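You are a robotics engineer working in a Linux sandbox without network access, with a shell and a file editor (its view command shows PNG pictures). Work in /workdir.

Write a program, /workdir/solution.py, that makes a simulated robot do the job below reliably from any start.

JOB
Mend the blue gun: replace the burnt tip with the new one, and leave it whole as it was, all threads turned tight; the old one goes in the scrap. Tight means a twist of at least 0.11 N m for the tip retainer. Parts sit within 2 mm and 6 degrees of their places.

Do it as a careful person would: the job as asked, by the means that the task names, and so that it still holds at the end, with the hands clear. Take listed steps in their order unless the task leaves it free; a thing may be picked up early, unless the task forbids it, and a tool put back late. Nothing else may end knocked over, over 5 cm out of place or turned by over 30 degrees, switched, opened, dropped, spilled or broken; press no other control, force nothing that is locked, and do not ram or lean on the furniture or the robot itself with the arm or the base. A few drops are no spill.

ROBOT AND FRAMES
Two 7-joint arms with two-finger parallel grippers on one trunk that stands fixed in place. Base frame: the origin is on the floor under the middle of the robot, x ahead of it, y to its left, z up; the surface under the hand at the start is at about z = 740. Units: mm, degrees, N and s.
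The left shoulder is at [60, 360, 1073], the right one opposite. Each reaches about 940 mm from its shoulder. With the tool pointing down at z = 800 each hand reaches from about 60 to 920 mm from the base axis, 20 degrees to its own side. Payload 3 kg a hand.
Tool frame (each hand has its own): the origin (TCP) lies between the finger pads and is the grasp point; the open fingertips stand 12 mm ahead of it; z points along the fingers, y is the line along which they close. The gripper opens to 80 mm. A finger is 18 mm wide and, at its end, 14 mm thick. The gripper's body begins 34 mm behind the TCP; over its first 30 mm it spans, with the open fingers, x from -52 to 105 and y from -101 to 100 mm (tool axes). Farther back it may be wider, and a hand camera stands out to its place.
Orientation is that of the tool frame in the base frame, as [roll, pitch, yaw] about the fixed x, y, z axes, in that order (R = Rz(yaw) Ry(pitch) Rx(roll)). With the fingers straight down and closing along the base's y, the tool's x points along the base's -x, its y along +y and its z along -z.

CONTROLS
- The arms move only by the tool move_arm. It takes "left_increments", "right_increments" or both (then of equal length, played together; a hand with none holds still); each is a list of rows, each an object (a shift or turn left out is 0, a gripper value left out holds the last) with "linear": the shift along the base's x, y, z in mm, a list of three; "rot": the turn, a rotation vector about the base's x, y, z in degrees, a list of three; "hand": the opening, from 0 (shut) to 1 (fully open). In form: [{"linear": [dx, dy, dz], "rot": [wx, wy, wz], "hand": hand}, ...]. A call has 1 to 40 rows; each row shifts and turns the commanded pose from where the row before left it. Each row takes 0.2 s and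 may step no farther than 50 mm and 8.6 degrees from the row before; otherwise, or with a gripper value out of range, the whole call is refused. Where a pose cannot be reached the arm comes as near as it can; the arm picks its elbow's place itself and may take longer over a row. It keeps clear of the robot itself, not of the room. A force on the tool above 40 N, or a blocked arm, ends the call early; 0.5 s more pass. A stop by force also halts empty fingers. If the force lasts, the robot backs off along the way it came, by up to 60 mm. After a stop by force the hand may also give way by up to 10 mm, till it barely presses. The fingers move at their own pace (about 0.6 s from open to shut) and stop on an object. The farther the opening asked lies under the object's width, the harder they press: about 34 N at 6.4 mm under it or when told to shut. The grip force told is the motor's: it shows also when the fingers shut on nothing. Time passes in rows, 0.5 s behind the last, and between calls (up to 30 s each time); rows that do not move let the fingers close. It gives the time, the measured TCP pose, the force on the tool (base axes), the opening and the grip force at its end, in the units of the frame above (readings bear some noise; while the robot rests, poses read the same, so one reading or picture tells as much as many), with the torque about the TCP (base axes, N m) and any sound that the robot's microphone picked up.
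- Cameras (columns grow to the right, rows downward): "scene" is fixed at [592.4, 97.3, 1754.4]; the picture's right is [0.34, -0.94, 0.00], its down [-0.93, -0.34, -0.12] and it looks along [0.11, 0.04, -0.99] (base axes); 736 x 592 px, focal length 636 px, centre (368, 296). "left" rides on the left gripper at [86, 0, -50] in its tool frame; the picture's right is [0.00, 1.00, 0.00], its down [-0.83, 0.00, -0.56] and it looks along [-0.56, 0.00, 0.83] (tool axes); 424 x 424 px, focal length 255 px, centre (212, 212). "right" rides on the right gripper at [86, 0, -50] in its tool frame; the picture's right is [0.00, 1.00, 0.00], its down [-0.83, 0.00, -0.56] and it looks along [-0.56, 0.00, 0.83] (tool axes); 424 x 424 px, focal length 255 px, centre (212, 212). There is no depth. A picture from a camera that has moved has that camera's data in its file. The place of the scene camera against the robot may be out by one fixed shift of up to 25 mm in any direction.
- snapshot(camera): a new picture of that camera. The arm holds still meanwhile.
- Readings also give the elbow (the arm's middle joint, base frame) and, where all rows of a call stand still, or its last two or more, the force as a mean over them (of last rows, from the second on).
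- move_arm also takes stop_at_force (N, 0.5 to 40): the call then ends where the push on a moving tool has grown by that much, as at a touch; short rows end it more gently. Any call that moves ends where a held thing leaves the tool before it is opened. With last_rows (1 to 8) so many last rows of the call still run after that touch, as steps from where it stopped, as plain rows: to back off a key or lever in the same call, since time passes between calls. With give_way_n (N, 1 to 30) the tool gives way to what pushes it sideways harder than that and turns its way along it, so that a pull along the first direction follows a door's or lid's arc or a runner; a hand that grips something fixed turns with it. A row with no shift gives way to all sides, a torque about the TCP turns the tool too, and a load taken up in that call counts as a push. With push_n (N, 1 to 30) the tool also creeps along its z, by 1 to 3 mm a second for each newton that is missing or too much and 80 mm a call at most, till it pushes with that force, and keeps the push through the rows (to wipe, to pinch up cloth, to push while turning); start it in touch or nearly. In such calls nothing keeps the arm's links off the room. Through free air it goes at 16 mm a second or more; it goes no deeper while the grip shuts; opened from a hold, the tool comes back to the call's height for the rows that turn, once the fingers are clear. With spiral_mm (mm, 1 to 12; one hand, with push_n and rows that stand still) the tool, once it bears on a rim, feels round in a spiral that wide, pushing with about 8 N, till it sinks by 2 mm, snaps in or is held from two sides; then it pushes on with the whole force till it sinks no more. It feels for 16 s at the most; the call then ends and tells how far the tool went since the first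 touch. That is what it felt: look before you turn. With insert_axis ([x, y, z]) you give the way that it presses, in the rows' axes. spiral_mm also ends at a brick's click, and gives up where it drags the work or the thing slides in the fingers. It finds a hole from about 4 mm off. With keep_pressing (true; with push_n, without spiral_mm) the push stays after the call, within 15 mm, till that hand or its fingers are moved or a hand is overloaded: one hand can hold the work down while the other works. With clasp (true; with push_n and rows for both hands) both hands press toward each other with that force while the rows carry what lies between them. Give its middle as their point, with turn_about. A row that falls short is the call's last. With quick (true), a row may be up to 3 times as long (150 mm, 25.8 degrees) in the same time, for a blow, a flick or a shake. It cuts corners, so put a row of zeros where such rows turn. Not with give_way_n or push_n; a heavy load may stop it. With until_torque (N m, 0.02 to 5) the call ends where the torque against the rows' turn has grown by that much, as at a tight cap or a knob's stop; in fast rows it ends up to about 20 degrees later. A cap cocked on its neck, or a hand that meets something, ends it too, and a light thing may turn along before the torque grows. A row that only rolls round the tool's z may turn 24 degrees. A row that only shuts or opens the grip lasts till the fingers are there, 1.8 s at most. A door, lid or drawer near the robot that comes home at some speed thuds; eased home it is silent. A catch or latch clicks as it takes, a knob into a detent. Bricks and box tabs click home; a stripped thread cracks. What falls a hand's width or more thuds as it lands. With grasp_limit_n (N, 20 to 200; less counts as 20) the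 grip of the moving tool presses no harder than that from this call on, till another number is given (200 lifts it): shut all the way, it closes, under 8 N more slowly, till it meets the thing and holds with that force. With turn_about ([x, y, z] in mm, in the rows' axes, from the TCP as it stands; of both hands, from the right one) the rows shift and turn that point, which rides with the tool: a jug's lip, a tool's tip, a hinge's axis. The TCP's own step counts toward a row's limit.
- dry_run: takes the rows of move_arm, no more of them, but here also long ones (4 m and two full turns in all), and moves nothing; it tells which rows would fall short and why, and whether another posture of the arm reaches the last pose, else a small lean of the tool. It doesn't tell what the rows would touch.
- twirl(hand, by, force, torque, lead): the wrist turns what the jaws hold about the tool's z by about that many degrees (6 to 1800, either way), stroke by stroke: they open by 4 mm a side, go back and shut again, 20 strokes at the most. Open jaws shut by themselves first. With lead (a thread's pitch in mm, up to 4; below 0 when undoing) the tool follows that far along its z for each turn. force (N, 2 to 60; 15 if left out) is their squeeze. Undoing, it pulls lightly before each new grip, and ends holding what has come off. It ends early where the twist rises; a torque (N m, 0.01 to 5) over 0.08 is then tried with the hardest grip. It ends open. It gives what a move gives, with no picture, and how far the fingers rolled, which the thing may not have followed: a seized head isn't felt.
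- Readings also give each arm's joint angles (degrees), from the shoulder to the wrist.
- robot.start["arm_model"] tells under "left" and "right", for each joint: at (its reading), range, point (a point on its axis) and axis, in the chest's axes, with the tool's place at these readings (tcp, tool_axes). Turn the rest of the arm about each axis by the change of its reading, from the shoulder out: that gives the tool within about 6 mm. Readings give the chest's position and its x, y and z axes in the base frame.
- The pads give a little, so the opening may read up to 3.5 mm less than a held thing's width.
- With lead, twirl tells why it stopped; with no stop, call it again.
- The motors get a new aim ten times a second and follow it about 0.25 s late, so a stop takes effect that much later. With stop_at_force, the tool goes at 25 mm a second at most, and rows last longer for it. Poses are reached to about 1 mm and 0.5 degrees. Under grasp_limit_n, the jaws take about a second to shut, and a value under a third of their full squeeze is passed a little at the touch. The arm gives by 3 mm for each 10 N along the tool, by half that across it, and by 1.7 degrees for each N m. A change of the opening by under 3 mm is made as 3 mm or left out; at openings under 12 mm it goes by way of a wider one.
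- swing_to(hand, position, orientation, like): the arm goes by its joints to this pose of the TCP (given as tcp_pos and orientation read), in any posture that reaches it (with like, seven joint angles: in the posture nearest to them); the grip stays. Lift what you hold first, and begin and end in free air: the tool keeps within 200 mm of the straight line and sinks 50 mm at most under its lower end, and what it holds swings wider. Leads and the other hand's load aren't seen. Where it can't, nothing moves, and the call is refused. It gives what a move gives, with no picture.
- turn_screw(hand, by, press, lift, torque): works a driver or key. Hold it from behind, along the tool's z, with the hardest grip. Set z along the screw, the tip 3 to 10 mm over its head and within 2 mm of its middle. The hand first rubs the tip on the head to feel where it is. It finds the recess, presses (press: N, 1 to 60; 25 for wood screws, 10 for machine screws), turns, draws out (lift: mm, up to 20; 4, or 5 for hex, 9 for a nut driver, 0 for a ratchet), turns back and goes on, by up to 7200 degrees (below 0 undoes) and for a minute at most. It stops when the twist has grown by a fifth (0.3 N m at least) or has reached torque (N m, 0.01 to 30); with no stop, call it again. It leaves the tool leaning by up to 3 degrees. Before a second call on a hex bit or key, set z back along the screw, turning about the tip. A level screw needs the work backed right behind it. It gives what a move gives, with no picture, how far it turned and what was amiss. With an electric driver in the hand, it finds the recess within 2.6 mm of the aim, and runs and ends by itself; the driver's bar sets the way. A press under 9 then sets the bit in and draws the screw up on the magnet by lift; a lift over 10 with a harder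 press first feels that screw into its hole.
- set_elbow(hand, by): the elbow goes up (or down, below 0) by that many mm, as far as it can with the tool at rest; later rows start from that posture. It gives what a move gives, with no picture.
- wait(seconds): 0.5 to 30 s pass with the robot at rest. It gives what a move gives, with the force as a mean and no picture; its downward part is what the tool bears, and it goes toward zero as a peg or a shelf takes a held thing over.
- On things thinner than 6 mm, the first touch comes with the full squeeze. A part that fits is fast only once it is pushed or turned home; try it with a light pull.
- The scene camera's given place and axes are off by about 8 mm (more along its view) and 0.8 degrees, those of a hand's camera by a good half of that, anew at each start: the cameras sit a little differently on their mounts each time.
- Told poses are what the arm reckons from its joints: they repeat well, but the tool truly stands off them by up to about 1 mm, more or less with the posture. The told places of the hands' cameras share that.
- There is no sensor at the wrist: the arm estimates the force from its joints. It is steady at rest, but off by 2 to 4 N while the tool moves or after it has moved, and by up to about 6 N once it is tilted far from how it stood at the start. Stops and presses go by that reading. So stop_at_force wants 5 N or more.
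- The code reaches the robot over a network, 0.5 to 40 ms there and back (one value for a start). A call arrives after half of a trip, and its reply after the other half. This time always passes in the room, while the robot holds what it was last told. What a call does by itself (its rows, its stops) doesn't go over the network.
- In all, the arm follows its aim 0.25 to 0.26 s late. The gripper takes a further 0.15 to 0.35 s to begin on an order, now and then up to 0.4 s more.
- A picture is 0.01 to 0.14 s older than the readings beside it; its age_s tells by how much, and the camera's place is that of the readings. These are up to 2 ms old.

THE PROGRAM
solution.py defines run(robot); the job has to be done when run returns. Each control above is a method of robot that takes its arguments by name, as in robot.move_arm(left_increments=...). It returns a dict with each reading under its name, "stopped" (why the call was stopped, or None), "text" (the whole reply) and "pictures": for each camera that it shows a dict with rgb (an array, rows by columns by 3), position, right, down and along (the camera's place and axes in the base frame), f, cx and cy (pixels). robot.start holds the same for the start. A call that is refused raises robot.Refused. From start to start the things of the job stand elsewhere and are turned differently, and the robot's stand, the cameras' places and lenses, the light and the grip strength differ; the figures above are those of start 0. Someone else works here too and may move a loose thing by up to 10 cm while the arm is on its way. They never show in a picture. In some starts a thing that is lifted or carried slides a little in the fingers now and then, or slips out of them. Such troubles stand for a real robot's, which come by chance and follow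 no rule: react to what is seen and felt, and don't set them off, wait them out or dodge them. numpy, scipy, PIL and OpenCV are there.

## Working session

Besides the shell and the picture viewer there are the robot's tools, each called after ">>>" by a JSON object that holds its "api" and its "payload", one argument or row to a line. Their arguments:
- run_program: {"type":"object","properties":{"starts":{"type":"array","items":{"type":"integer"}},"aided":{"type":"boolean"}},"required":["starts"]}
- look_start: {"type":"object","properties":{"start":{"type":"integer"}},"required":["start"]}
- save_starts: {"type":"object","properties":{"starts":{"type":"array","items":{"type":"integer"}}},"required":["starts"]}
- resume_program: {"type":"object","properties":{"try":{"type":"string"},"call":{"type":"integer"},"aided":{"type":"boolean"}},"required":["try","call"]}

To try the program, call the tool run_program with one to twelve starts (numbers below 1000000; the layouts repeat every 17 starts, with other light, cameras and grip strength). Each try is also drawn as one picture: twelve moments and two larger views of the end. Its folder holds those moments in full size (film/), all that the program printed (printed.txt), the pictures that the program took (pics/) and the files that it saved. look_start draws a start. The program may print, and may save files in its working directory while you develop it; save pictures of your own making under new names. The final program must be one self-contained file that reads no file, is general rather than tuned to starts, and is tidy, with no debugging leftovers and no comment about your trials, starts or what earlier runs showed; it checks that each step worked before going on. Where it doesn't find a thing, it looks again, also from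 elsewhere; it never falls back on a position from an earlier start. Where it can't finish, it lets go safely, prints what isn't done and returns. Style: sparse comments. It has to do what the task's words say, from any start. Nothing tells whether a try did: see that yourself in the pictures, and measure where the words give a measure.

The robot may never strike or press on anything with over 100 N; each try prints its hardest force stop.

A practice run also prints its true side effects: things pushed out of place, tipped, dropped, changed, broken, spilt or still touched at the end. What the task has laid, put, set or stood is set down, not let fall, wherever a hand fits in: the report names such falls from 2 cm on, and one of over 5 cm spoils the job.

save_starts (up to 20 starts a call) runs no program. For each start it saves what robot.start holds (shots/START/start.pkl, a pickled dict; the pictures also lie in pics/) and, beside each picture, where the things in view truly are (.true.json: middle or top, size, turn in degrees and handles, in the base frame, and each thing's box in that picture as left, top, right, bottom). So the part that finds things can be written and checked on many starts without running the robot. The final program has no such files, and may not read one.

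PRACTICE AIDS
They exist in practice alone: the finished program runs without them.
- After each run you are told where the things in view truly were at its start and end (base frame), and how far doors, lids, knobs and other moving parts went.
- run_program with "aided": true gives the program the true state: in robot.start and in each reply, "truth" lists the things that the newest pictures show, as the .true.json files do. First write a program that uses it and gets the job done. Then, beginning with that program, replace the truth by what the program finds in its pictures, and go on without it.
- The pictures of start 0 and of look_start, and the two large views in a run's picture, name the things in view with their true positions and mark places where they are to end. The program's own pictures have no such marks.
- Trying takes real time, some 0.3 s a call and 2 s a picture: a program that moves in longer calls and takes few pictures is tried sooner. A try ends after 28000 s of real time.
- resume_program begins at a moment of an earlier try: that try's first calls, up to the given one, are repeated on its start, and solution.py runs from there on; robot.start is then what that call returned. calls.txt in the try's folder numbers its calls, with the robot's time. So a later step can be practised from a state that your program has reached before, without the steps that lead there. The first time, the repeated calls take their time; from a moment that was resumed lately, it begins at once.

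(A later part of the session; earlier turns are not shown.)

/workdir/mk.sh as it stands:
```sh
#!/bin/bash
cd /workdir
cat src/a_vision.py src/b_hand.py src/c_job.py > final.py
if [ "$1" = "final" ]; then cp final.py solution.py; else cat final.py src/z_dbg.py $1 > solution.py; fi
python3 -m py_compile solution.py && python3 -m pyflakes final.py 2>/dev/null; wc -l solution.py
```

```bash
cd /workdir && cat src/c_job.py
```

```text
HOVER = 930.0
STUD = 856.0
TWIST = 0.2


def block(xs, ys, zs):
    return corners(*(np.linspace(a, b, int((b - a) / 7) + 2) for a, b in (xs, ys, zs)))


def column(foot, radius, top):
    return np.vstack([piece for z in np.linspace(foot[2], top, int((top - foot[2]) / 12) + 2)[1:]
                      for piece in lathe([(-6, radius), (0, radius)], at(foot, z))])


class Job:
    def __init__(self, robot):
        self.robot, self.readings = robot, dict(robot.start)
        self.hands = [Hand(robot, self.readings, side) for side in ("left", "right")]
        self.nozzle = Part("nozzle", NOZZLE, "copper", 31.9, 48, 818, "gun")
        self.retainer = Part("retainer", RETAINER, "brass", 20.8, 16, 847, "gun")
        self.old = Part("burnt tip", TIP, "burnt", 9, 35, 848, "gun")
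        self.new = Part("new tip", TIP, "copper", 9, 35, 848, None)
        self.parts = [self.nozzle, self.retainer, self.old, self.new]
        self.gun = self.handle = self.tray = self.worker = None
        self.rise = 0.0  # how much higher the worker sees the gun than it is taken to be
        self.overview = []

    # ---- the room

    def other(self, hand):
        return self.hands[hand is self.hands[0]]

    def obstacles(self, apart=()):
        """Points on the gun, the parts, the tray and the leaning sheet behind them."""
        body = np.vstack([block((-12, 215), (-22, 22), (TABLE, TABLE + 58)),
                          block((-26, 150), (-34, 34), (TABLE, TABLE + 8)),
                          block((215, 285), (-12, 12), (TABLE, TABLE + 42))])
        sheet = block((0, 0), (-400, 400), (0, 200))
        sheet[:, 0] = 0.55 * sheet[:, 2] + max(self.tray[0] + 50, self.gun[0] + 200)
        clouds = [body @ turn(UP * self.handle).T + at(self.gun, 0), sheet + [0, self.gun[1], TABLE],
                  column(at(self.gun, TABLE), 17, 842), column(at(self.gun, 842), 9, STUD)]
        for part in self.parts:
            if part in apart or part.place not in ("gun", "bench"):
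                continue
            foot = at(self.gun, part.seat) if part.place == "gun" else part.foot
            clouds += [column(foot, part.radius, foot[2] + part.length)] if part.axis[2] > 0.5 else part.shape()
        return np.vstack(clouds if "tray" in apart else clouds + [self.tray_walls()])

    def tray_walls(self):
        box = block((-47, 47), (-37, 37), (TABLE + 4, TABLE + TRAY[2]))
        return box[(abs(box[:, 0]) > 46) | (abs(box[:, 1]) > 36)] @ turn(UP * self.tray[2]).T + at(self.tray, 0)

    def use(self, hand):
        """Makes room for this hand."""
        self.retire(self.other(hand))
        return hand

    def retire(self, hand):
        if not hand.resting:
            self.travel(hand, Pose(hand.shoulder + [380, hand.sign * 130, 10], 0), 80 if not hand.load else None)
            hand.resting = True

    def travel(self, hand, goal, opening=None):
        """Up, across above everything on the bench, and down."""
        now = hand.pose
        if flat(goal.p - now.p) > 4 or abs(goal.yaw - now.yaw) + np.linalg.norm(goal.lean - now.lean) > 4:
            hang = max(lowest(now, 80), lowest(goal, 80), hand.below if hand.load else 0)
            safe = self.nozzle.seat + self.nozzle.length + 15 + hang
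            if now.p[2] < safe - 3:
                hand.go(now.at_height(safe), 30)
            hand.go(goal.at_height(max(safe, goal.p[2])), 42, opening)
            if goal.p[2] >= safe:
                return
        hand.go(goal, 30, opening)

    def look_from(self, hand, p, yaw, opening=None):
        self.travel(hand, hand.within_reach(Pose(p, yaw)), opening)
        hand.rows([{}])
        return hand.look()

    def lookouts(self, centre):
        """Views of the bench, from near the centre first."""
        for dx, dy, yaw in ((-70, 0, 0), (0, 0, 70), (0, 0, -70), (-90, 220, 0), (-90, -220, 0), (-200, 0, 0),
                            (60, 0, 180), (-90, 420, 0), (-90, -420, 0)):
            p = at(centre, 1020) + [dx, dy, 0]
            free = [hand for hand in self.hands if not hand.load]
            hand = self.use(min(free, key=lambda h: flat(p - h.shoulder) + 120 * h.resting))
            if not hand.reaches(Pose(p, yaw), -999):
                yaw -= 360 * np.sign(yaw)
            if hand.reaches(Pose(p, yaw), -999):
                yield self.look_from(hand, p, yaw, 80)

    # ---- finding things

    def survey(self):
        first = [hand.look(self.robot.start["pictures"][hand.side]) for hand in self.hands]
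        for view in itertools.chain(first, self.lookouts(np.mean([hand.pose.p for hand in self.hands], 0) + [150, 0, 0])):
            found = spot_gun(view, self.nozzle.seat)
            if found:
                break
        else:
            raise Trouble("the gun was not found")
        self.gun, self.handle = found
        for hand in sorted(self.hands, key=lambda h: -h.sign * (self.gun[1] - h.pose.p[1])):
            self.overview.append(self.look_from(hand, at(self.gun, 1040) + [-130, hand.sign * 170 - 40, 0], 0))
        score, tray = max((spot_tray(view) for view in self.overview), key=lambda option: option[0])
        if score > 0.84:
            self.tray = tray
        else:
            self.find_tray(self.gun + [100, 0, 0])
        self.find(self.new, self.gun, self.overview)
        self.worker = max(self.hands, key=self.merit)

    def merit(self, hand):
        slack = hand.slack(Pose(at(self.gun, 880)))
        if slack < 15:
            return slack - 100
        return (min(slack, 60) / 100 + hand.reaches(Pose(at(self.new.foot, TABLE + self.new.grip), 0))
                + (self.plan_scrap(hand, self.old.grip) is not None))

    def find_tray(self, near):
        for view in self.lookouts(near):
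            score, tray = spot_tray(view)
            if score > 0.84:
                self.tray = tray
                return
        raise Trouble("the scrap tray was not found")

    def sighting(self, view, part, near, within):
        """The likeliest place of the part in this view, other known parts aside."""
        others = [at(self.gun, z) for z in range(820, 900, 10)]
        others += [p.middle() for p in self.parts if p is not part and p.place in ("bench", "scrap")]
        found = [(score - flat(middle - near) / 1000, middle, angle) for score, middle, angle in spot_part(view, part)
                 if flat(middle - near) < within
                 and np.linalg.norm(view.project(others) - view.project(middle), axis=1).min() > 9]
        return max(found, key=lambda option: option[0], default=None)

    def find(self, part, near, views=()):
        """Looks about for a part whose place is not known."""
        found = [self.sighting(view, part, near, 400) for view in views]
        best = max(filter(None, found), key=lambda option: option[0], default=None)
        looks = self.lookouts(near)
        while best is None:
            view = next(looks, None)
            if view is None:
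                raise Trouble(f"the {part.name} was not found")
            best = self.sighting(view, part, near, 600)
        part.place, part.foot, part.axis = "bench", at(best[1], TABLE), UP

    def locate(self, hand, part):
        """Measures a loose part from two sides. Gives the views."""
        views, sights = [], []
        for yaw in (-70 * hand.sign, 0, 60 * hand.sign, -130 * hand.sign):
            view = self.look_from(hand, at(part.middle(), HOVER), yaw, 80)
            sight = self.sighting(view, part, part.middle(), 150)
            if sight is None:
                continue
            if flat(sight[1] - part.middle()) > 30:
                part.foot = part.foot + at(sight[1] - part.middle(), 0)
                raise Trouble(f"the {part.name} is not where it was")
            views.append(view)
            sights.append(sight)
            if len(views) == 2:
                angles = [sights[0][2] + a for a in (0, 90, 180, 270)]
                score, foot, axis = rest_fits(views, part, sights[0][1], angles)[0]
                if score < 0.62:
                    raise Trouble(f"the {part.name} is not seen clearly")
                part.foot, part.axis = foot, axis
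                return views
        part.place = None
        raise Trouble(f"the {part.name} is gone")

    def measure_gun(self):
        hand = self.use(self.worker)
        for _ in range(3):
            views = [self.look_from(hand, at(self.gun, HOVER + 5), yaw, 80) for yaw in (-80 * hand.sign, 0)]
            foot, score = fit(views, "copper", self.nozzle.shape, self.gun)
            moved, self.gun, self.rise = flat(foot - self.gun), at(foot, self.nozzle.seat), foot[2] - self.nozzle.seat
            if score > 0.75 and moved < 8:
                return
        raise Trouble("the nozzle is not seen clearly")

    def height_on_gun(self, part):
        """How far above its seat the part is seen, or None if it is not there."""
        view = self.look_from(self.worker, at(self.gun, HOVER + 5), 0)
        seat = at(self.gun, part.seat + self.rise)
        x, score = fit([view], part.colour, lambda x: part.shape(seat + UP * x[0]), [0])
        return x[0] if score > 0.55 else None

    def check_hold(self, hand):
        """Sees how far the held part now hangs below the fingers."""
        part, view, pose = hand.load, hand.look(), hand.pose
        view.open[:] = True
        axis = -pose.R[:, 2]
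        colour, outline = ("copper", TIP[:4]) if part is self.old else (part.colour, part.outline)
        fits = [fit([view], colour, lambda x: lathe(outline, pose.p - axis * x[0], axis), [hand.below + d])
                for d in (0, 8)]
        x, score = max(fits, key=lambda option: option[1])
        if score > 0.5:
            hand.below = x[0]
        return view

    # ---- taking

    def take(self, part, hand):
        """Gets the part into a hand, this one if it reaches. Gives the hand that has it."""
        if part.place == "gun":
            self.take_off(self.use(self.worker), part)
            return self.worker
        if part.place is None:
            self.find(part, part.foot)
        if not hand.reaches(Pose(at(part.middle(), TABLE + part.grip), 0)):
            hand = max(self.hands, key=lambda h: h.slack(Pose(at(part.middle(), TABLE + part.grip), 0)))
        self.pick_up(self.use(hand), part)
        return hand

    def lower_round(self, hand, pose, part):
        """Brings the open fingers down round a part."""
        if hand.feel(pose.p - hand.pose.p, 9, 5):
            hand.feel(UP * 3, 20)
            if hand.feel(pose.p - hand.pose.p, 12, 2):
                raise Trouble(f"the fingers met something beside the {part.name}")
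        hand.settle(pose)

    def take_off(self, hand, part):
        pose = Pose(at(self.gun, part.seat + part.grip), 0)
        self.travel(hand, pose.at_height(HOVER), part.width + 20)
        hand.settle(pose.at_height(910))
        self.lower_round(hand, pose, part)
        hand.shut_on(part, part.grip)
        if part is self.retainer:
            self.unscrew(hand)
        elif part is self.nozzle:
            hand.rows([{"linear": [0, 0, 2.0]}] * 12)
            if hand.pose.p[2] < pose.p[2] + 15:
                hand.open(part.width + 20)
                raise Trouble("the nozzle does not come off")
        part.place = "hand"
        top = STUD if part is self.old else self.old.seat + self.old.length
        if hand.feel(UP * (top + 6 + hand.below - hand.pose.p[2]), 15, 4):
            hand.open(part.width + 20)
            part.place = "gun"
            raise Trouble(f"the {part.name} is still caught on the gun")

    def unscrew(self, hand):
        hand.load = None
        for _ in range(5):
            stopped = hand.call("twirl", hand=hand.side, by=-1400, force=34, lead=-1.0, torque=0.8)["stopped"]
            if stopped and "come off" in stopped and abs(hand.opening - self.retainer.width) < 2.5:
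                hand.load = self.retainer
                return
        raise Trouble("the retainer does not come off")

    def best_yaw(self, hand, p, opening, points, spare=12):
        """The turn of the hand that leaves it most room at p, and that room."""
        options = [(clearance(pose, opening, points), pose) for yaw in range(-120, 121, 15)
                   for pose in [Pose(p, yaw)] if hand.reaches(pose, spare)]
        return max(options, key=lambda o: min(o[0], 14) - abs(o[1].yaw) / 60, default=(-1, None))

    def surroundings(self, views, part):
        points, taken, _ = clutter(views, part.middle(), 70, part.shape())
        local = (points - at(self.gun, TABLE)) @ turn(UP * self.handle)
        loose = points[taken & ((local[:, 0] < -32) | (local[:, 0] > 220) | (abs(local[:, 1]) > 42))]
        return np.vstack([self.obstacles([part]), loose + UP * 8, loose + UP * 30])

    def pick_up(self, hand, part):
        views = self.locate(hand, part)
        if part.axis[2] < 0.5:
            raise Trouble(f"the {part.name} is lying")
        opening = part.width + 16
        gap, pose = self.best_yaw(hand, part.foot + UP * part.grip, opening, self.surroundings(views, part), 4)
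        if gap < 1:
            raise Trouble(f"there is no room to take the {part.name}")
        self.travel(hand, pose.at_height(HOVER), opening)
        hand.settle(pose.at_height(TABLE + part.length + 26))
        close = hand.look()
        foot, score = fit([close], part.colour, lambda x: part.shape(at(x, part.foot[2])), part.foot[:2])
        if score < 0.55 or flat(foot - part.foot[:2]) > 4:
            raise Trouble(f"the {part.name} is not where it was")
        part.foot = fit(views + [close], part.colour, part.shape, part.foot, (99, 99, 1))[0]
        pose = Pose(at(part.foot, TABLE + part.grip), pose.yaw)
        hand.settle(pose.at_height(hand.pose.p[2]))
        self.lower_round(hand, pose, part)
        hand.shut_on(part, part.grip)
        part.place = "hand"

    # ---- putting down

    def free_spot(self, part, hands, extra):
        """The handiest bare place to stand a part, clear of all that is still to be fetched."""
        points, taken, seen = clutter(self.overview, self.gun, 320)
        for view in extra:
            _, now_taken, now_seen = clutter([view], self.gun, 320)
            taken = np.where(now_seen, now_taken, taken)
        side = int(round(np.sqrt(len(points))))
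        room = 4 * cv2.distanceTransform((seen & ~taken).reshape(side, side).astype(np.uint8), cv2.DIST_L2, 5).ravel()
        cost = np.linalg.norm(points - at(self.gun, TABLE), axis=1) + 4 * np.maximum(75 - room, 0)
        cost += 3 * np.maximum(points[:, 0] - self.gun[0] + 60, 0)
        for other in self.parts:
            if other is not part and other.place == "bench":
                apart = 150 if self.nozzle in (part, other) else 75
                cost += 8 * np.maximum(apart - np.linalg.norm(points - at(other.middle(), TABLE), axis=1), 0)
        obstacles = self.obstacles([part])
        for k in np.argsort(np.where(room > 40, cost, np.inf))[:int((room > 40).sum()):5]:
            p = points[k] + UP * part.grip
            if all(h.reaches(Pose(p), 25) for h in hands) and clearance(Pose(p), part.width + 20, obstacles) > 15:
                return points[k]
        raise Trouble(f"there is no free place for the {part.name}")

    def park(self, hand, hands=None):
        part, extra = hand.load, []
        for _ in range(4):
            spot = self.free_spot(part, hands or [hand], extra)
            self.travel(hand, Pose(at(spot, 912 + hand.below), 0))
            view = self.check_hold(hand)
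            view.open = cv2.dilate(view.draw(self.held_shapes(hand), (0, 0, *view.size)), disc(6)) < 0.05
            if clutter([view], spot, 28)[1].sum() < 8:
                break
            extra.append(view)
        hand.settle(Pose(at(spot, TABLE + hand.below + 14), 0), 30)
        for force in (6, 9):
            hand.feel(at(spot, TABLE + hand.below - 5) - hand.pose.p, force, 1.5)
            if hand.pose.p[2] < TABLE + hand.below + 3:
                break
            self.check_hold(hand)
        part.place, part.foot, part.axis = "bench", at(hand.pose.p, TABLE), UP
        hand.open(part.width + 20)
        hand.go(hand.pose.moved(UP * 50), 20)

    def held_shapes(self, hand):
        pose = hand.pose
        return ([pose.carry(piece) for piece in finger_shapes(hand.opening)]
                + hand.load.shape(pose.p + pose.R[:, 2] * hand.below, -pose.R[:, 2]))

    def plan_scrap(self, hand, below):
        """The plainest pose that brings the held tip's foot to the tray's floor, leaning out if need be."""
        points = self.obstacles([part for part in self.parts if part.place == "gun"] + ["tray"])
        walls = self.tray_walls()
        out = bearing(at(self.tray, 0) - hand.shoulder)
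        best = (np.inf, None)
        for high, lean, swing in itertools.product((0, 4, 8, 14), range(0, 36, 5), (0, -20, 20)):
            for far, aside in itertools.product((6, 0, -7, -14), (0, -10, 10)):
                floor = at(self.tray, TABLE + 4 + high) + heading(out) * far + heading(out + 90) * aside
                upright = Pose(floor, out, -lean * heading(out + swing + 90))
                upright = upright.moved(-upright.R[:, 2] * below)
                plain = 3 * high + 0.6 * lean + abs(swing) / 10 + (6 - far) / 3 + abs(aside) / 5
                if plain > best[0] or hand.slack(upright) < 9:
                    continue
                for roll in range(-180, 100, 15):
                    pose, cost = Pose(upright.p, out + hand.sign * roll, upright.lean), plain + abs(roll) / 40
                    if cost > best[0] or not hand.reaches(pose, 9) or lowest(pose, 21) > 22:
                        continue
                    inside = clearance(pose, 21, walls)
                    outside = clearance(pose, 21, points) if inside > 4 else 0
                    cost += 2 * max(9 - inside, 0) + 2 * max(16 - outside, 0)
                    if outside > 8 and cost < best[0]:
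                        best = (cost, pose)
        return best[1]

    def scrap(self, hand):
        for _ in range(3):
            pose = self.plan_scrap(hand, hand.below)
            if pose is None:
                raise Trouble("the scrap tray is out of reach")
            self.travel(hand, pose.at_height(HOVER))
            score, tray = spot_tray(self.check_hold(hand))
            if score < 0.8:
                self.retire(hand)
                self.find_tray(self.tray)
                self.use(hand)
                continue
            moved, self.tray = flat(tray - self.tray), tray
            if moved < 8:
                break
        else:
            raise Trouble("the scrap tray is not seen clearly")
        pose = self.plan_scrap(hand, hand.below) or pose
        self.travel(hand, pose.moved(UP * 18))
        hand.feel(pose.p - hand.pose.p, 6, 2)
        part = hand.load
        hand.open(21)
        part.place, part.foot = "scrap", at(self.tray, TABLE)
        hand.go(hand.pose.at_height(860), 25)
        hand.look()

    # ---- building up

    def set_on(self, hand, top, depth, force):
        """Lowers the held part along the gun's axis till its foot is at that height or it jams."""
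        pose = Pose(at(self.gun, top + 10 + hand.below), 0)
        self.travel(hand, pose.moved([0, 30 * hand.sign, 12]))
        self.check_hold(hand)
        pose = pose.at_height(top + 10 + hand.below)
        hand.go(pose.moved(UP * 4))
        hand.settle(pose)
        for attempt in range(4):
            far = hand.pose.p[2] - hand.below - depth
            if far > 14:
                hand.feel(-UP * (far - 8), force + 2, 3)
                far = hand.pose.p[2] - hand.below - depth
            hand.feel(-UP * (far + 6), force + attempt, 1.5)
            if hand.pose.p[2] - hand.below < depth + 2.5:
                return True
            if attempt:
                hand.rows([{}] * 2, push_n=8, spiral_mm=3)
            self.check_hold(hand)
            if hand.pose.p[2] - hand.below < depth + 2.5:
                return True
        hand.go(pose, 10)
        return False

    def let_go_on_gun(self, hand, part):
        hand.open(part.width + 20)
        part.place, part.axis = "gun", UP
        hand.go(hand.pose.at_height(912), 20)

    def seat_tip(self, hand):
        part = hand.load
        if not self.set_on(hand, STUD, part.seat, 6):
            raise Trouble("the new tip does not go in")
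        self.let_go_on_gun(hand, part)
        self.confirm(part, 2.5)

    def confirm(self, part, limit):
        high = self.height_on_gun(part)
        if high is None:
            part.place, part.foot = None, at(self.gun, TABLE)
        if high is None or high > limit:
            raise Trouble(f"the {part.name} is not seated")

    def screw_on(self, hand):
        part = hand.load
        if not self.set_on(hand, self.new.seat + self.new.length, part.seat + 3, 6):
            raise Trouble("the retainer does not go on")
        hand.load, part.place, part.axis = None, "gun", UP
        turned, tight = 0, 0
        for _ in range(7):
            reply = hand.call("twirl", hand=hand.side, by=90 if tight else 1400, force=25, lead=1.0, torque=TWIST)
            turned += reply["fingers rolled"]
            tight = tight + 1 if "rose" in (reply["stopped"] or "") else 0
            if tight == 2 or turned > 3000:
                break
        self.let_go_on_gun(hand, part)
        if tight < 2:
            raise Trouble("the retainer does not tighten")
        self.confirm(part, 2.0)

    def click_on(self, hand):
        part = hand.load
        if not self.set_on(hand, self.new.seat + self.new.length, part.seat + 10, 6):
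            raise Trouble("the nozzle does not go on")
        for _ in range(3):
            reply = hand.rows([{}] * 12, push_n=30)
            if "click" in reply["text"] or hand.pose.p[2] - hand.below < part.seat + 0.7:
                break
        self.let_go_on_gun(hand, part)
        self.confirm(part, 1.5)

    # ---- the job

    def bring(self, part, put):
        """Takes a part and puts it; starts afresh from what is seen when a step fails."""
        for attempt in range(12):
            try:
                wanted = self.worker
                if put == self.scrap and self.plan_scrap(wanted, part.grip) is None:
                    wanted = self.other(wanted)
                hand = next((h for h in self.hands if h.load is part), None) or self.take(part, wanted)
                if hand is wanted:
                    put(self.use(hand))
                    return
                self.park(self.use(hand), self.hands)
            except Trouble as trouble:
                print(f"Trying again: {trouble}.")
                if put == self.park and part.place is None:
                    self.find(part, part.foot)
                    return
        raise Trouble(f"the {part.name} could not be brought to its place")

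    def run(self):
        steps = [("take the nozzle off", self.nozzle, self.park),
                 ("unscrew the retainer", self.retainer, self.park),
                 ("put the burnt tip in the scrap", self.old, self.scrap),
                 ("seat the new tip", self.new, self.seat_tip),
                 ("screw the retainer tight", self.retainer, self.screw_on),
                 ("click the nozzle on", self.nozzle, self.click_on)]
        try:
            self.survey()
            self.measure_gun()
            while steps:
                self.bring(*steps[0][1:])
                steps.pop(0)
            print("The gun is mended.")
        except (Trouble, self.robot.Refused) as trouble:
            print(f"Stopping: {trouble}. Not done: " + ", ".join(step[0] for step in steps) + ".")
        self.leave()

    def leave(self):
        for hand in self.hands:
            for action in ((self.park,) if hand.load else ()) + (self.retire,):
                try:
                    action(hand)
                except (Trouble, self.robot.Refused) as trouble:
                    print(f"While clearing the hands: {trouble}.")


def run(robot):
    Job(robot).run()
```

```bash
cd /workdir && ./mk.sh && ls runs
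```

```text
1096 solution.py
002_start1
003_start0
004_start0
005_start0
006_start0
007_start0
008_start0
009_start0
010_start0
011_start102
011_start103
011_start104
011_start105
011_start106
011_start107
011_start109
011_start110
011_start112
011_start114
011_start115
011_start117
```

>>> {"api": "run_program", "payload": {
  "starts": [0,2,3,8],
  "aided": true
}}

```text
start 0: the program ran to its end; ended at 445 s after 218 calls; force stops 0; side effects: none; picture: runs/012_start0/film.png
truly, at the start (base frame, mm): new tip middle [644.0, 131.0, 761.0], turned -109.0 degrees; tip retainer middle [730.0, 90.0, 856.0], turned -90.0 degrees; gas nozzle middle [730.0, 90.0, 856.0], turned -90.0 degrees; burnt tip middle [730.0, 90.0, 869.0], turned -90.0 degrees; scrap top [871.0, -23.0, 744.0], turned -80.0 degrees; turned boss middle [680.0, -200.0, 751.0], turned -90.0 degrees; copper clamp pad middle [680.0, -280.0, 745.0], turned -90.0 degrees; red star knob middle [670.0, -370.0, 753.0], turned -90.0 degrees; tip holder middle [710.0, -26.0, 747.0], turned -79.0 degrees; foot plate middle [777.0, -255.0, 763.0], turned -90.0 degrees; bronze impeller middle [700.0, 570.0, 749.0], turned -90.0 degrees; plate rest middle [825.0, -255.0, 750.0], turned -90.0 degrees
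truly, at the end (base frame, mm): new tip middle [730.0, 90.0, 869.0], turned -108.0 degrees; tip retainer middle [730.0, 90.0, 856.0], turned -77.0 degrees; gas nozzle middle [730.0, 90.0, 856.0], turned -90.0 degrees; burnt tip middle [852.0, -2.0, 750.0], turned 64.0 degrees; scrap top [871.0, -23.0, 744.0], turned -80.0 degrees; red star knob middle [670.0, -370.0, 753.0], turned -90.0 degrees; bronze impeller middle [700.0, 570.0, 749.0], turned -90.0 degrees
     move_ n3  p[602.5 -14.9 788.2] yaw0.1 lean[ 0.2 -0.4] f[0.2 0.1 1.9] w31.9 J7 38
#202  419.9 L click_on/set_on              move_ n6  p[602.1 -15.1 957.1] yaw0.1 lean[ 0.3 -0.3] f[ 0.3 -0.5 -0.5] w31.9 J7 37
#203  421.5 L click_on/set_on              move_ n5  p[730.3 119.  960.9] yaw-0.0 lean[0.1 0.1] f[-0.7  0.3 -0.2] w31.9 J7 20
   PIC 31 set_on/check_hold | gas nozzle (730.0, 120.0, 951.0) tilt 1 yaw -90.0
   >> check_hold ('nozzle', np.float64(49.6))
#205  422.4 L click_on/set_on              move_ n1  p[730.6  90.4 955.1] yaw0.0 lean[-0.   0.1] f[ 0.1  1.2 -0.5] w31.9 J7 23
#206  423.1 L click_on/set_on              move_ n1  p[729.3  88.9 950.7] yaw0.0 lean[-0.1  0.1] f[-0.5  1.  -0.2] w31.9 J7 23
#207  423.8 L click_on/set_on              move_ n1  p[730.4  89.2 949.7] yaw0.0 lean[0.  0.2] f[-0.7  0.5 -0.3] w31.9 J7 23
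#208  424.6 L click_on/set_on              move_ n1  p[729.6  88.9 950.7] yaw0.0 lean[ 0.1 -0.3] f[-0.4  0.4 -0.5] w31.9 J7 23
#209  425.3 L click_on/set_on              move_ n1  p[729.9  88.9 950.9] yaw0.0 lean[ 0.1 -0.3] f[-0.7  0.1 -1. ] w31.9 J7 23
#210  430.3 L click_on/set_on              move_ n22 {'stop_at_force': 8} p[730.3  89.3 884.8] yaw0.0 lean[-0.1  0.1] f[-0.9  0.4  2.6] w31.9 J7 23
#211  432.5 L click_on/set_on              move_ n9 {'stop_at_force': 6} p[730.4  89.6 876.6] yaw0.0 lean[ 0.1 -0.2] f[0.5 0.7 4. ] w31.9 J7 23 stopped in row 9 (left hand): the force on the tool changed by as much as was asked; the commanded pose now lies on the row's line, as far along as th
#212  435.5 L click_on                     move_ n12 {'push_n': 30} p[730.4  89.5 866.1] yaw0.1 lean[ 0.  -0.5] f[-11.3   5.8  29.9] w31.9 J7 23 heard: snap
#213  437.6 L click_on/let_go_on_gun       move_ n2  p[730.4  89.5 866.1] yaw0.1 lean[ 0.  -0.5] f[-1.  -0.1  3. ] w51.9 J7 23
#214  438.8 L click_on/let_go_on_gun       move_ n3  p[729.8  89.4 895.4] yaw0.1 lean[-0.1 -0. ] f[-0.6  1.5  0.5] w51.9 J7 23
#215  439.7 L confirm/height_on_gun        move_ n2  p[729.7  89.3 935.7] yaw0.1 lean[-0.2 -0. ] f[0.2 1.1 0. ] w51.9 J7 23
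#216  440.5 L confirm/height_on_gun        move_ n1  p[729.6  89.3 935.7] yaw0.1 lean[-0.2 -0. ] f[0.2 1.4 0.5] w51.9 J7 23
   PIC 32 confirm/height_on_gun | gas nozzle (730.0, 90.0, 856.0) tilt 0 yaw -90.0
   >> height_on_gun ('nozzle', np.float64(-0.11765262823120476))
The gun is mended.
#218  444.5 L leave/retire                 move_ n13  p[ 441.2  488.9 1082.5] yaw-0.1 lean[ 0.1 -0.2] f[-0.4  1.3  0.7] w80.1 J7 -12

start 2: the program ran to its end; ended at 922 s after 503 calls; force stops 0; side effects: none; picture: runs/012_start2/film.png
truly, at the start (base frame, mm): new tip middle [643.0, -163.0, 761.0], turned -146.0 degrees; tip retainer middle [780.0, -60.0, 856.0], turned -90.0 degrees; gas nozzle middle [780.0, -60.0, 856.0], turned -90.0 degrees; burnt tip middle [780.0, -60.0, 869.0], turned -90.0 degrees; scrap top [882.0, -156.0, 744.0], turned -107.0 degrees; turned boss middle [730.0, -350.0, 751.0], turned -90.0 degrees; tip holder middle [728.0, -137.0, 747.0], turned -55.0 degrees
truly, at the end (base frame, mm): new tip middle [780.0, -60.0, 869.0], turned -169.0 degrees; tip retainer middle [780.0, -60.0, 856.0], turned 8.0 degrees; gas nozzle middle [672.0, -7.0, 778.0], turned -91.0 degrees; burnt tip middle [886.0, -187.0, 750.0], turned -61.0 degrees; scrap top [882.0, -155.0, 744.0], turned -108.0 degrees; red star knob middle [720.0, -520.0, 753.0], turned -90.0 degrees; copper clamp pad middle [730.0, -430.0, 745.0], turned -90.0 degrees
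retire              move_ n13  p[ 440.4 -490.2 1083.8] yaw0.1 lean[-0.2 -0. ] f[ 0.5 -0.3  0.1] w79.5 J7 -34
#482  887.1 L find/lookouts                move_ n10  p[ 690.7  161.6 1020.4] yaw-0.0 lean[-0.1  0. ] f[-0.1 -0.6 -1.8] w80.1 J7 19
#483  888.6 L find/lookouts                move_ n1  p[ 690.4  160.4 1020.4] yaw-0.0 lean[-0.1  0. ] f[-1.3  0.9 -2. ] w80.1 J7 19
   PIC 116 find/lookouts
#485  891.2 L lookouts/retire              move_ n10  p[ 440.2  490.  1083.5] yaw-0.0 lean[-0.3 -0.1] f[0.6 1.  0.8] w80.1 J7 -14
#486  894.3 R find/lookouts                move_ n8  p[ 689.1 -280.8 1020.8] yaw-0.0 lean[0.2 0.2] f[-0.2  0.6  0.7] w79.5 J7 22
#487  895.0 R find/lookouts                move_ n1  p[ 688.9 -280.8 1020.8] yaw-0.0 lean[0.2 0.2] f[-0.4  0.5  0.8] w79.5 J7 22
   PIC 117 find/lookouts
#489  896.8 R find/lookouts                move_ n6  p[ 580.6  -60.4 1019.9] yaw-0.1 lean[-0.1  0.1] f[ 0.2 -0.2 -0.4] w79.5 J7 44
#490  897.5 R find/lookouts                move_ n1  p[ 580.2  -60.7 1020.6] yaw-0.1 lean[0.  0.1] f[ 0.3 -0.1 -0.3] w79.5 J7 44
   PIC 118 find/lookouts
#492  903.1 R find/lookouts                move_ n25  p[ 780.1  -82.7 1019.9] yaw180.1 lean[-0.   0.5] f[0.  0.2 0.4] w79.5 J7 -143
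#493  903.9 R find/lookouts                move_ n1  p[ 780.2  -82.9 1019.8] yaw179.9 lean[0.  0.4] f[ 0.1 -0.2  0.4] w79.5 J7 -143
   PIC 119 find/lookouts
#495  910.1 R lookouts/retire              move_ n24  p[ 440.5 -490.  1082.1] yaw0.1 lean[-0.   0.4] f[-0.6 -0.2  0. ] w79.5 J7 8
#496  912.7 L find/lookouts                move_ n7  p[ 689.6  360.6 1021. ] yaw0.1 lean[ 0.4 -0.1] f[-0.3  0.6 -2. ] w80.1 J7 -0
#497  914.2 L find/lookouts                move_ n1  p[ 690.3  359.4 1019.8] yaw0.1 lean[ 0.4 -0.1] f[-0.3  1.  -1. ] w80.1 J7 -0
   PIC 120 find/lookouts
#499  916.3 L lookouts/retire              move_ n7  p[ 439.8  489.4 1082.4] yaw0.1 lean[-0.1 -0.1] f[1.6 1.5 0. ] w80.1 J7 -14
#500  918.5 R find/lookouts                move_ n7  p[ 690.4 -480.  1021.2] yaw-0.0 lean[-0.3 -0.2] f[-0.7  0.7 -0.3] w79.5 J7 8
#501  920.0 R find/lookouts                move_ n1  p[ 689.4 -481.1 1020.8] yaw-0.0 lean[-0.2 -0.4] f[ 1.3  1.1 -0.5] w79.5 J7 8
   PIC 121 find/lookouts
Trying again: the retainer was not found.
Stopping: the retainer could not be brought to its place. Not done: screw the retainer tight, click the nozzle on.
#503  922.2 R leave/retire                 move_ n7  p[ 440.3 -489.8 1083.3] yaw0.1 lean[ 0.3 -0.1] f[ 0.  -0.4 -0.4] w79.5 J7 -43

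start 3: the program ran to its end; ended at 920 s after 498 calls; force stops 0; side effects: none; picture: runs/012_start3/film.png
truly, at the start (base frame, mm): new tip middle [640.0, 70.0, 761.0], turned -18.0 degrees; gas nozzle middle [730.0, -10.0, 856.0], turned -90.0 degrees; scrap top [833.0, -112.0, 744.0], turned -102.0 degrees; tip holder middle [652.0, -111.0, 747.0], turned -94.0 degrees; turned boss middle [680.0, -300.0, 751.0], turned -90.0 degrees; bronze impeller middle [700.0, 470.0, 749.0], turned -90.0 degrees; copper clamp pad middle [680.0, -380.0, 745.0], turned -90.0 degrees; steel coupling hub middle [790.0, 470.0, 749.0], turned -70.0 degrees; foot plate middle [777.0, -355.0, 763.0], turned -90.0 degrees
truly, at the end (base frame, mm): gas nozzle middle [606.0, -222.0, 778.0], turned -90.0 degrees; burnt tip middle [832.0, -114.0, 765.0], turned -73.0 degrees; scrap top [833.0, -112.0, 744.0], turned -102.0 degrees; red star knob middle [670.0, -470.0, 753.0], turned -90.0 degrees; bronze impeller middle [700.0, 470.0, 749.0], turned -90.0 degrees; copper clamp pad middle [680.0, -380.0, 745.0], turned -90.0 degrees
ts/retire              move_ n14  p[ 439.  -490.  1082.9] yaw0.2 lean[-0.1 -0.1] f[ 0.6 -1.3  0.1] w80.0 J7 -32
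#477  886.8 L find/lookouts                move_ n9  p[ 639.7  212.  1020.7] yaw-0.0 lean[ 0. -0.] f[ 2.3 -2.  -0.9] w80.0 J7 15
#478  888.4 L find/lookouts                move_ n1  p[ 639.8  210.6 1019.6] yaw-0.0 lean[ 0. -0.] f[ 0.7 -0.3  0.4] w80.0 J7 15
   PIC 114 find/lookouts
#480  890.8 L lookouts/retire              move_ n9  p[ 440.   490.7 1083. ] yaw-0.0 lean[-0.1 -0.1] f[ 0.4 -0.7 -0.1] w80.0 J7 -14
#481  893.0 R find/lookouts                move_ n8  p[ 640.7 -229.5 1020.1] yaw0.1 lean[-0.2  0.1] f[-0.2 -1.2 -1.2] w80.0 J7 25
#482  893.7 R find/lookouts                move_ n1  p[ 640.9 -230.1 1019.8] yaw0.1 lean[0. 0.] f[-0.3 -1.7 -1.3] w80.0 J7 24
   PIC 115 find/lookouts
#484  895.6 R find/lookouts                move_ n6  p[ 529.3   -9.6 1020.2] yaw-0.0 lean[-0.1  0. ] f[ 2.2 -2.2 -1.7] w80.0 J7 50
#485  896.3 R find/lookouts                move_ n1  p[ 529.7   -9.9 1020.2] yaw0.1 lean[0. 0.] f[ 1.8 -1.1 -1.3] w80.0 J7 49
   PIC 116 find/lookouts
#487  901.9 R find/lookouts                move_ n24  p[ 760.1  -24.6 1019.8] yaw179.9 lean[0.  0.3] f[ 0.9 -2.  -0.2] w80.0 J7 -139
#488  902.7 R find/lookouts                move_ n1  p[ 760.2  -24.8 1019.9] yaw179.8 lean[0.  0.3] f[ 0.9 -2.1 -0.3] w80.0 J7 -139
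   PIC 117 find/lookouts
#490  908.2 R lookouts/retire              move_ n24  p[ 441.  -490.3 1082.1] yaw-0.2 lean[0.4 0.2] f[ 1.4 -1.8 -0.8] w80.0 J7 9
#491  910.7 L find/lookouts                move_ n6  p[ 639.7  410.9 1020.9] yaw-0.0 lean[ 0. -0.] f[ 1.9 -1.2 -0.3] w80.0 J7 -6
#492  912.2 L find/lookouts                move_ n1  p[ 640.5  410.5 1019.4] yaw-0.0 lean[ 0. -0.] f[-0.1  0.8  0.4] w80.0 J7 -6
   PIC 118 find/lookouts
#494  914.3 L lookouts/retire              move_ n6  p[ 439.   489.7 1083.6] yaw-0.0 lean[ 0.  -0.1] f[ 0.2 -0.4  0.7] w80.0 J7 -14
#495  917.0 R find/lookouts                move_ n6  p[ 640.3 -431.4 1020.3] yaw-0.0 lean[-0.1 -0.1] f[-0.5 -1.8 -0.9] w80.0 J7 -22
#496  918.5 R find/lookouts                move_ n1  p[ 640.5 -430.6 1019.2] yaw-0.0 lean[-0.1 -0.1] f[-0.2 -1.9 -0.9] w80.0 J7 -22
   PIC 119 find/lookouts
Trying again: the retainer was not found.
Stopping: the retainer could not be brought to its place. Not done: screw the retainer tight, click the nozzle on.
#498  920.5 R leave/retire                 move_ n6  p[ 440.6 -490.1 1083.5] yaw-0.1 lean[-0.1 -0.2] f[ 1.2 -1.8 -2.7] w80.0 J7 9

start 8: the program ran to its end; ended at 417 s after 246 calls; force stops 0; side effects: none; picture: runs/012_start8/film.png
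truly, at the start (base frame, mm): new tip middle [788.0, -58.0, 761.0], turned -114.0 degrees; gas nozzle middle [730.0, 90.0, 856.0], turned -90.0 degrees; scrap top [885.0, 124.0, 744.0], turned -108.0 degrees; turned boss middle [680.0, -200.0, 751.0], turned -90.0 degrees; tip holder middle [708.0, -8.0, 747.0], turned -73.0 degrees; copper clamp pad middle [680.0, -280.0, 745.0], turned -90.0 degrees; foot plate middle [777.0, -255.0, 763.0], turned -90.0 degrees; red star knob middle [670.0, -370.0, 753.0], turned -90.0 degrees
truly, at the end (base frame, mm): new tip middle [653.0, 111.0, 746.0], turned -180.0 degrees; tip retainer middle [614.0, 242.0, 749.0], turned -97.0 degrees; gas nozzle middle [619.0, 89.0, 778.0], turned -89.0 degrees; burnt tip middle [875.0, 121.0, 750.0], turned 84.0 degrees; scrap top [885.0, 124.0, 744.0], turned -108.0 degrees; red star knob middle [670.0, -370.0, 753.0], turned -90.0 degrees; bronze impeller middle [700.0, 570.0, 749.0], turned -90.0 degrees
.5 lean[0. 0.] f[ 1.8 -0.3  1. ] w80.0 J7 86
#226  389.9 L pick_up/locate               move_ n1  p[653.2 110.  929.8] yaw60.3 lean[-0. -0.] f[ 1.8 -0.2  1. ] w80.0 J7 85
   PIC 46 pick_up/locate
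   >> locate ('new tip', array([653. , 131.9, 746.5]), array([ 0., -1.,  0.]))
Trying again: the new tip is lying.
#228  394.2 L pick_up/locate               move_ n18  p[653.7 110.2 930.2] yaw-70.1 lean[ 0.2 -0.2] f[ 0.1 -0.9  1.8] w80.0 J7 -37
#229  394.9 L pick_up/locate               move_ n1  p[653.7 110.1 930.1] yaw-69.9 lean[ 0.2 -0.2] f[ 0.  -0.8  1.9] w80.0 J7 -37
   PIC 47 pick_up/locate
#231  397.6 L pick_up/locate               move_ n10  p[653.3 110.4 930.6] yaw0.1 lean[-0.1 -0.1] f[-0.4 -1.1  0.5] w80.0 J7 28
#232  398.3 L pick_up/locate               move_ n1  p[653.4 110.4 930.6] yaw-0.1 lean[-0.1 -0.1] f[-0.3 -1.1  0.4] w80.0 J7 28
   PIC 48 pick_up/locate
#234  400.7 L pick_up/locate               move_ n9  p[653.5 110.3 929.5] yaw60.1 lean[-0.  -0.1] f[ 0.5 -1.2 -0.1] w80.0 J7 85
#235  401.4 L pick_up/locate               move_ n1  p[653.3 110.1 929.3] yaw59.9 lean[-0.1 -0.1] f[ 1.  -1.4 -0.6] w80.0 J7 85
   PIC 49 pick_up/locate
   >> locate ('new tip', array([652.8, 131.9, 746.5]), array([ 0., -1.,  0.]))
Trying again: the new tip is lying.
#237  405.8 L pick_up/locate               move_ n18  p[653.8 110.2 929.9] yaw-70.2 lean[-0.  -0.2] f[ 0.3 -0.4  0.9] w80.0 J7 -37
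#238  406.5 L pick_up/locate               move_ n1  p[653.9 110.4 929.6] yaw-69.9 lean[-0.  -0.2] f[ 0.7 -0.2  1.1] w80.0 J7 -37
   PIC 50 pick_up/locate
#240  409.2 L pick_up/locate               move_ n10  p[653.4 110.3 929.6] yaw0.0 lean[-0.2 -0. ] f[ 0.5 -0.4 -0.1] w80.0 J7 28
#241  409.9 L pick_up/locate               move_ n1  p[653.3 110.3 929.7] yaw0.0 lean[-0.1 -0. ] f[ 0.5 -0.4  0. ] w80.0 J7 28
   PIC 51 pick_up/locate
#243  412.3 L pick_up/locate               move_ n9  p[653.3 110.7 929.2] yaw60.0 lean[-0.3 -0.1] f[-0.1 -1.6  1.3] w80.0 J7 84
#244  413.1 L pick_up/locate               move_ n1  p[653.2 110.6 929.2] yaw59.8 lean[-0.3 -0.1] f[-0.2 -1.5  1.6] w80.0 J7 84
   PIC 52 pick_up/locate
   >> locate ('new tip', array([653.2, 131.9, 746.5]), array([ 0., -1.,  0.]))
Trying again: the new tip is lying.
Stopping: the new tip could not be brought to its place. Not done: seat the new tip, screw the retainer tight, click the nozzle on.
#246  416.8 L leave/retire                 move_ n11  p[ 440.9  489.8 1082.7] yaw0.2 lean[ 0.2 -0.1] f[ 0.4 -1.2  0.7] w80.0 J7 -12
```

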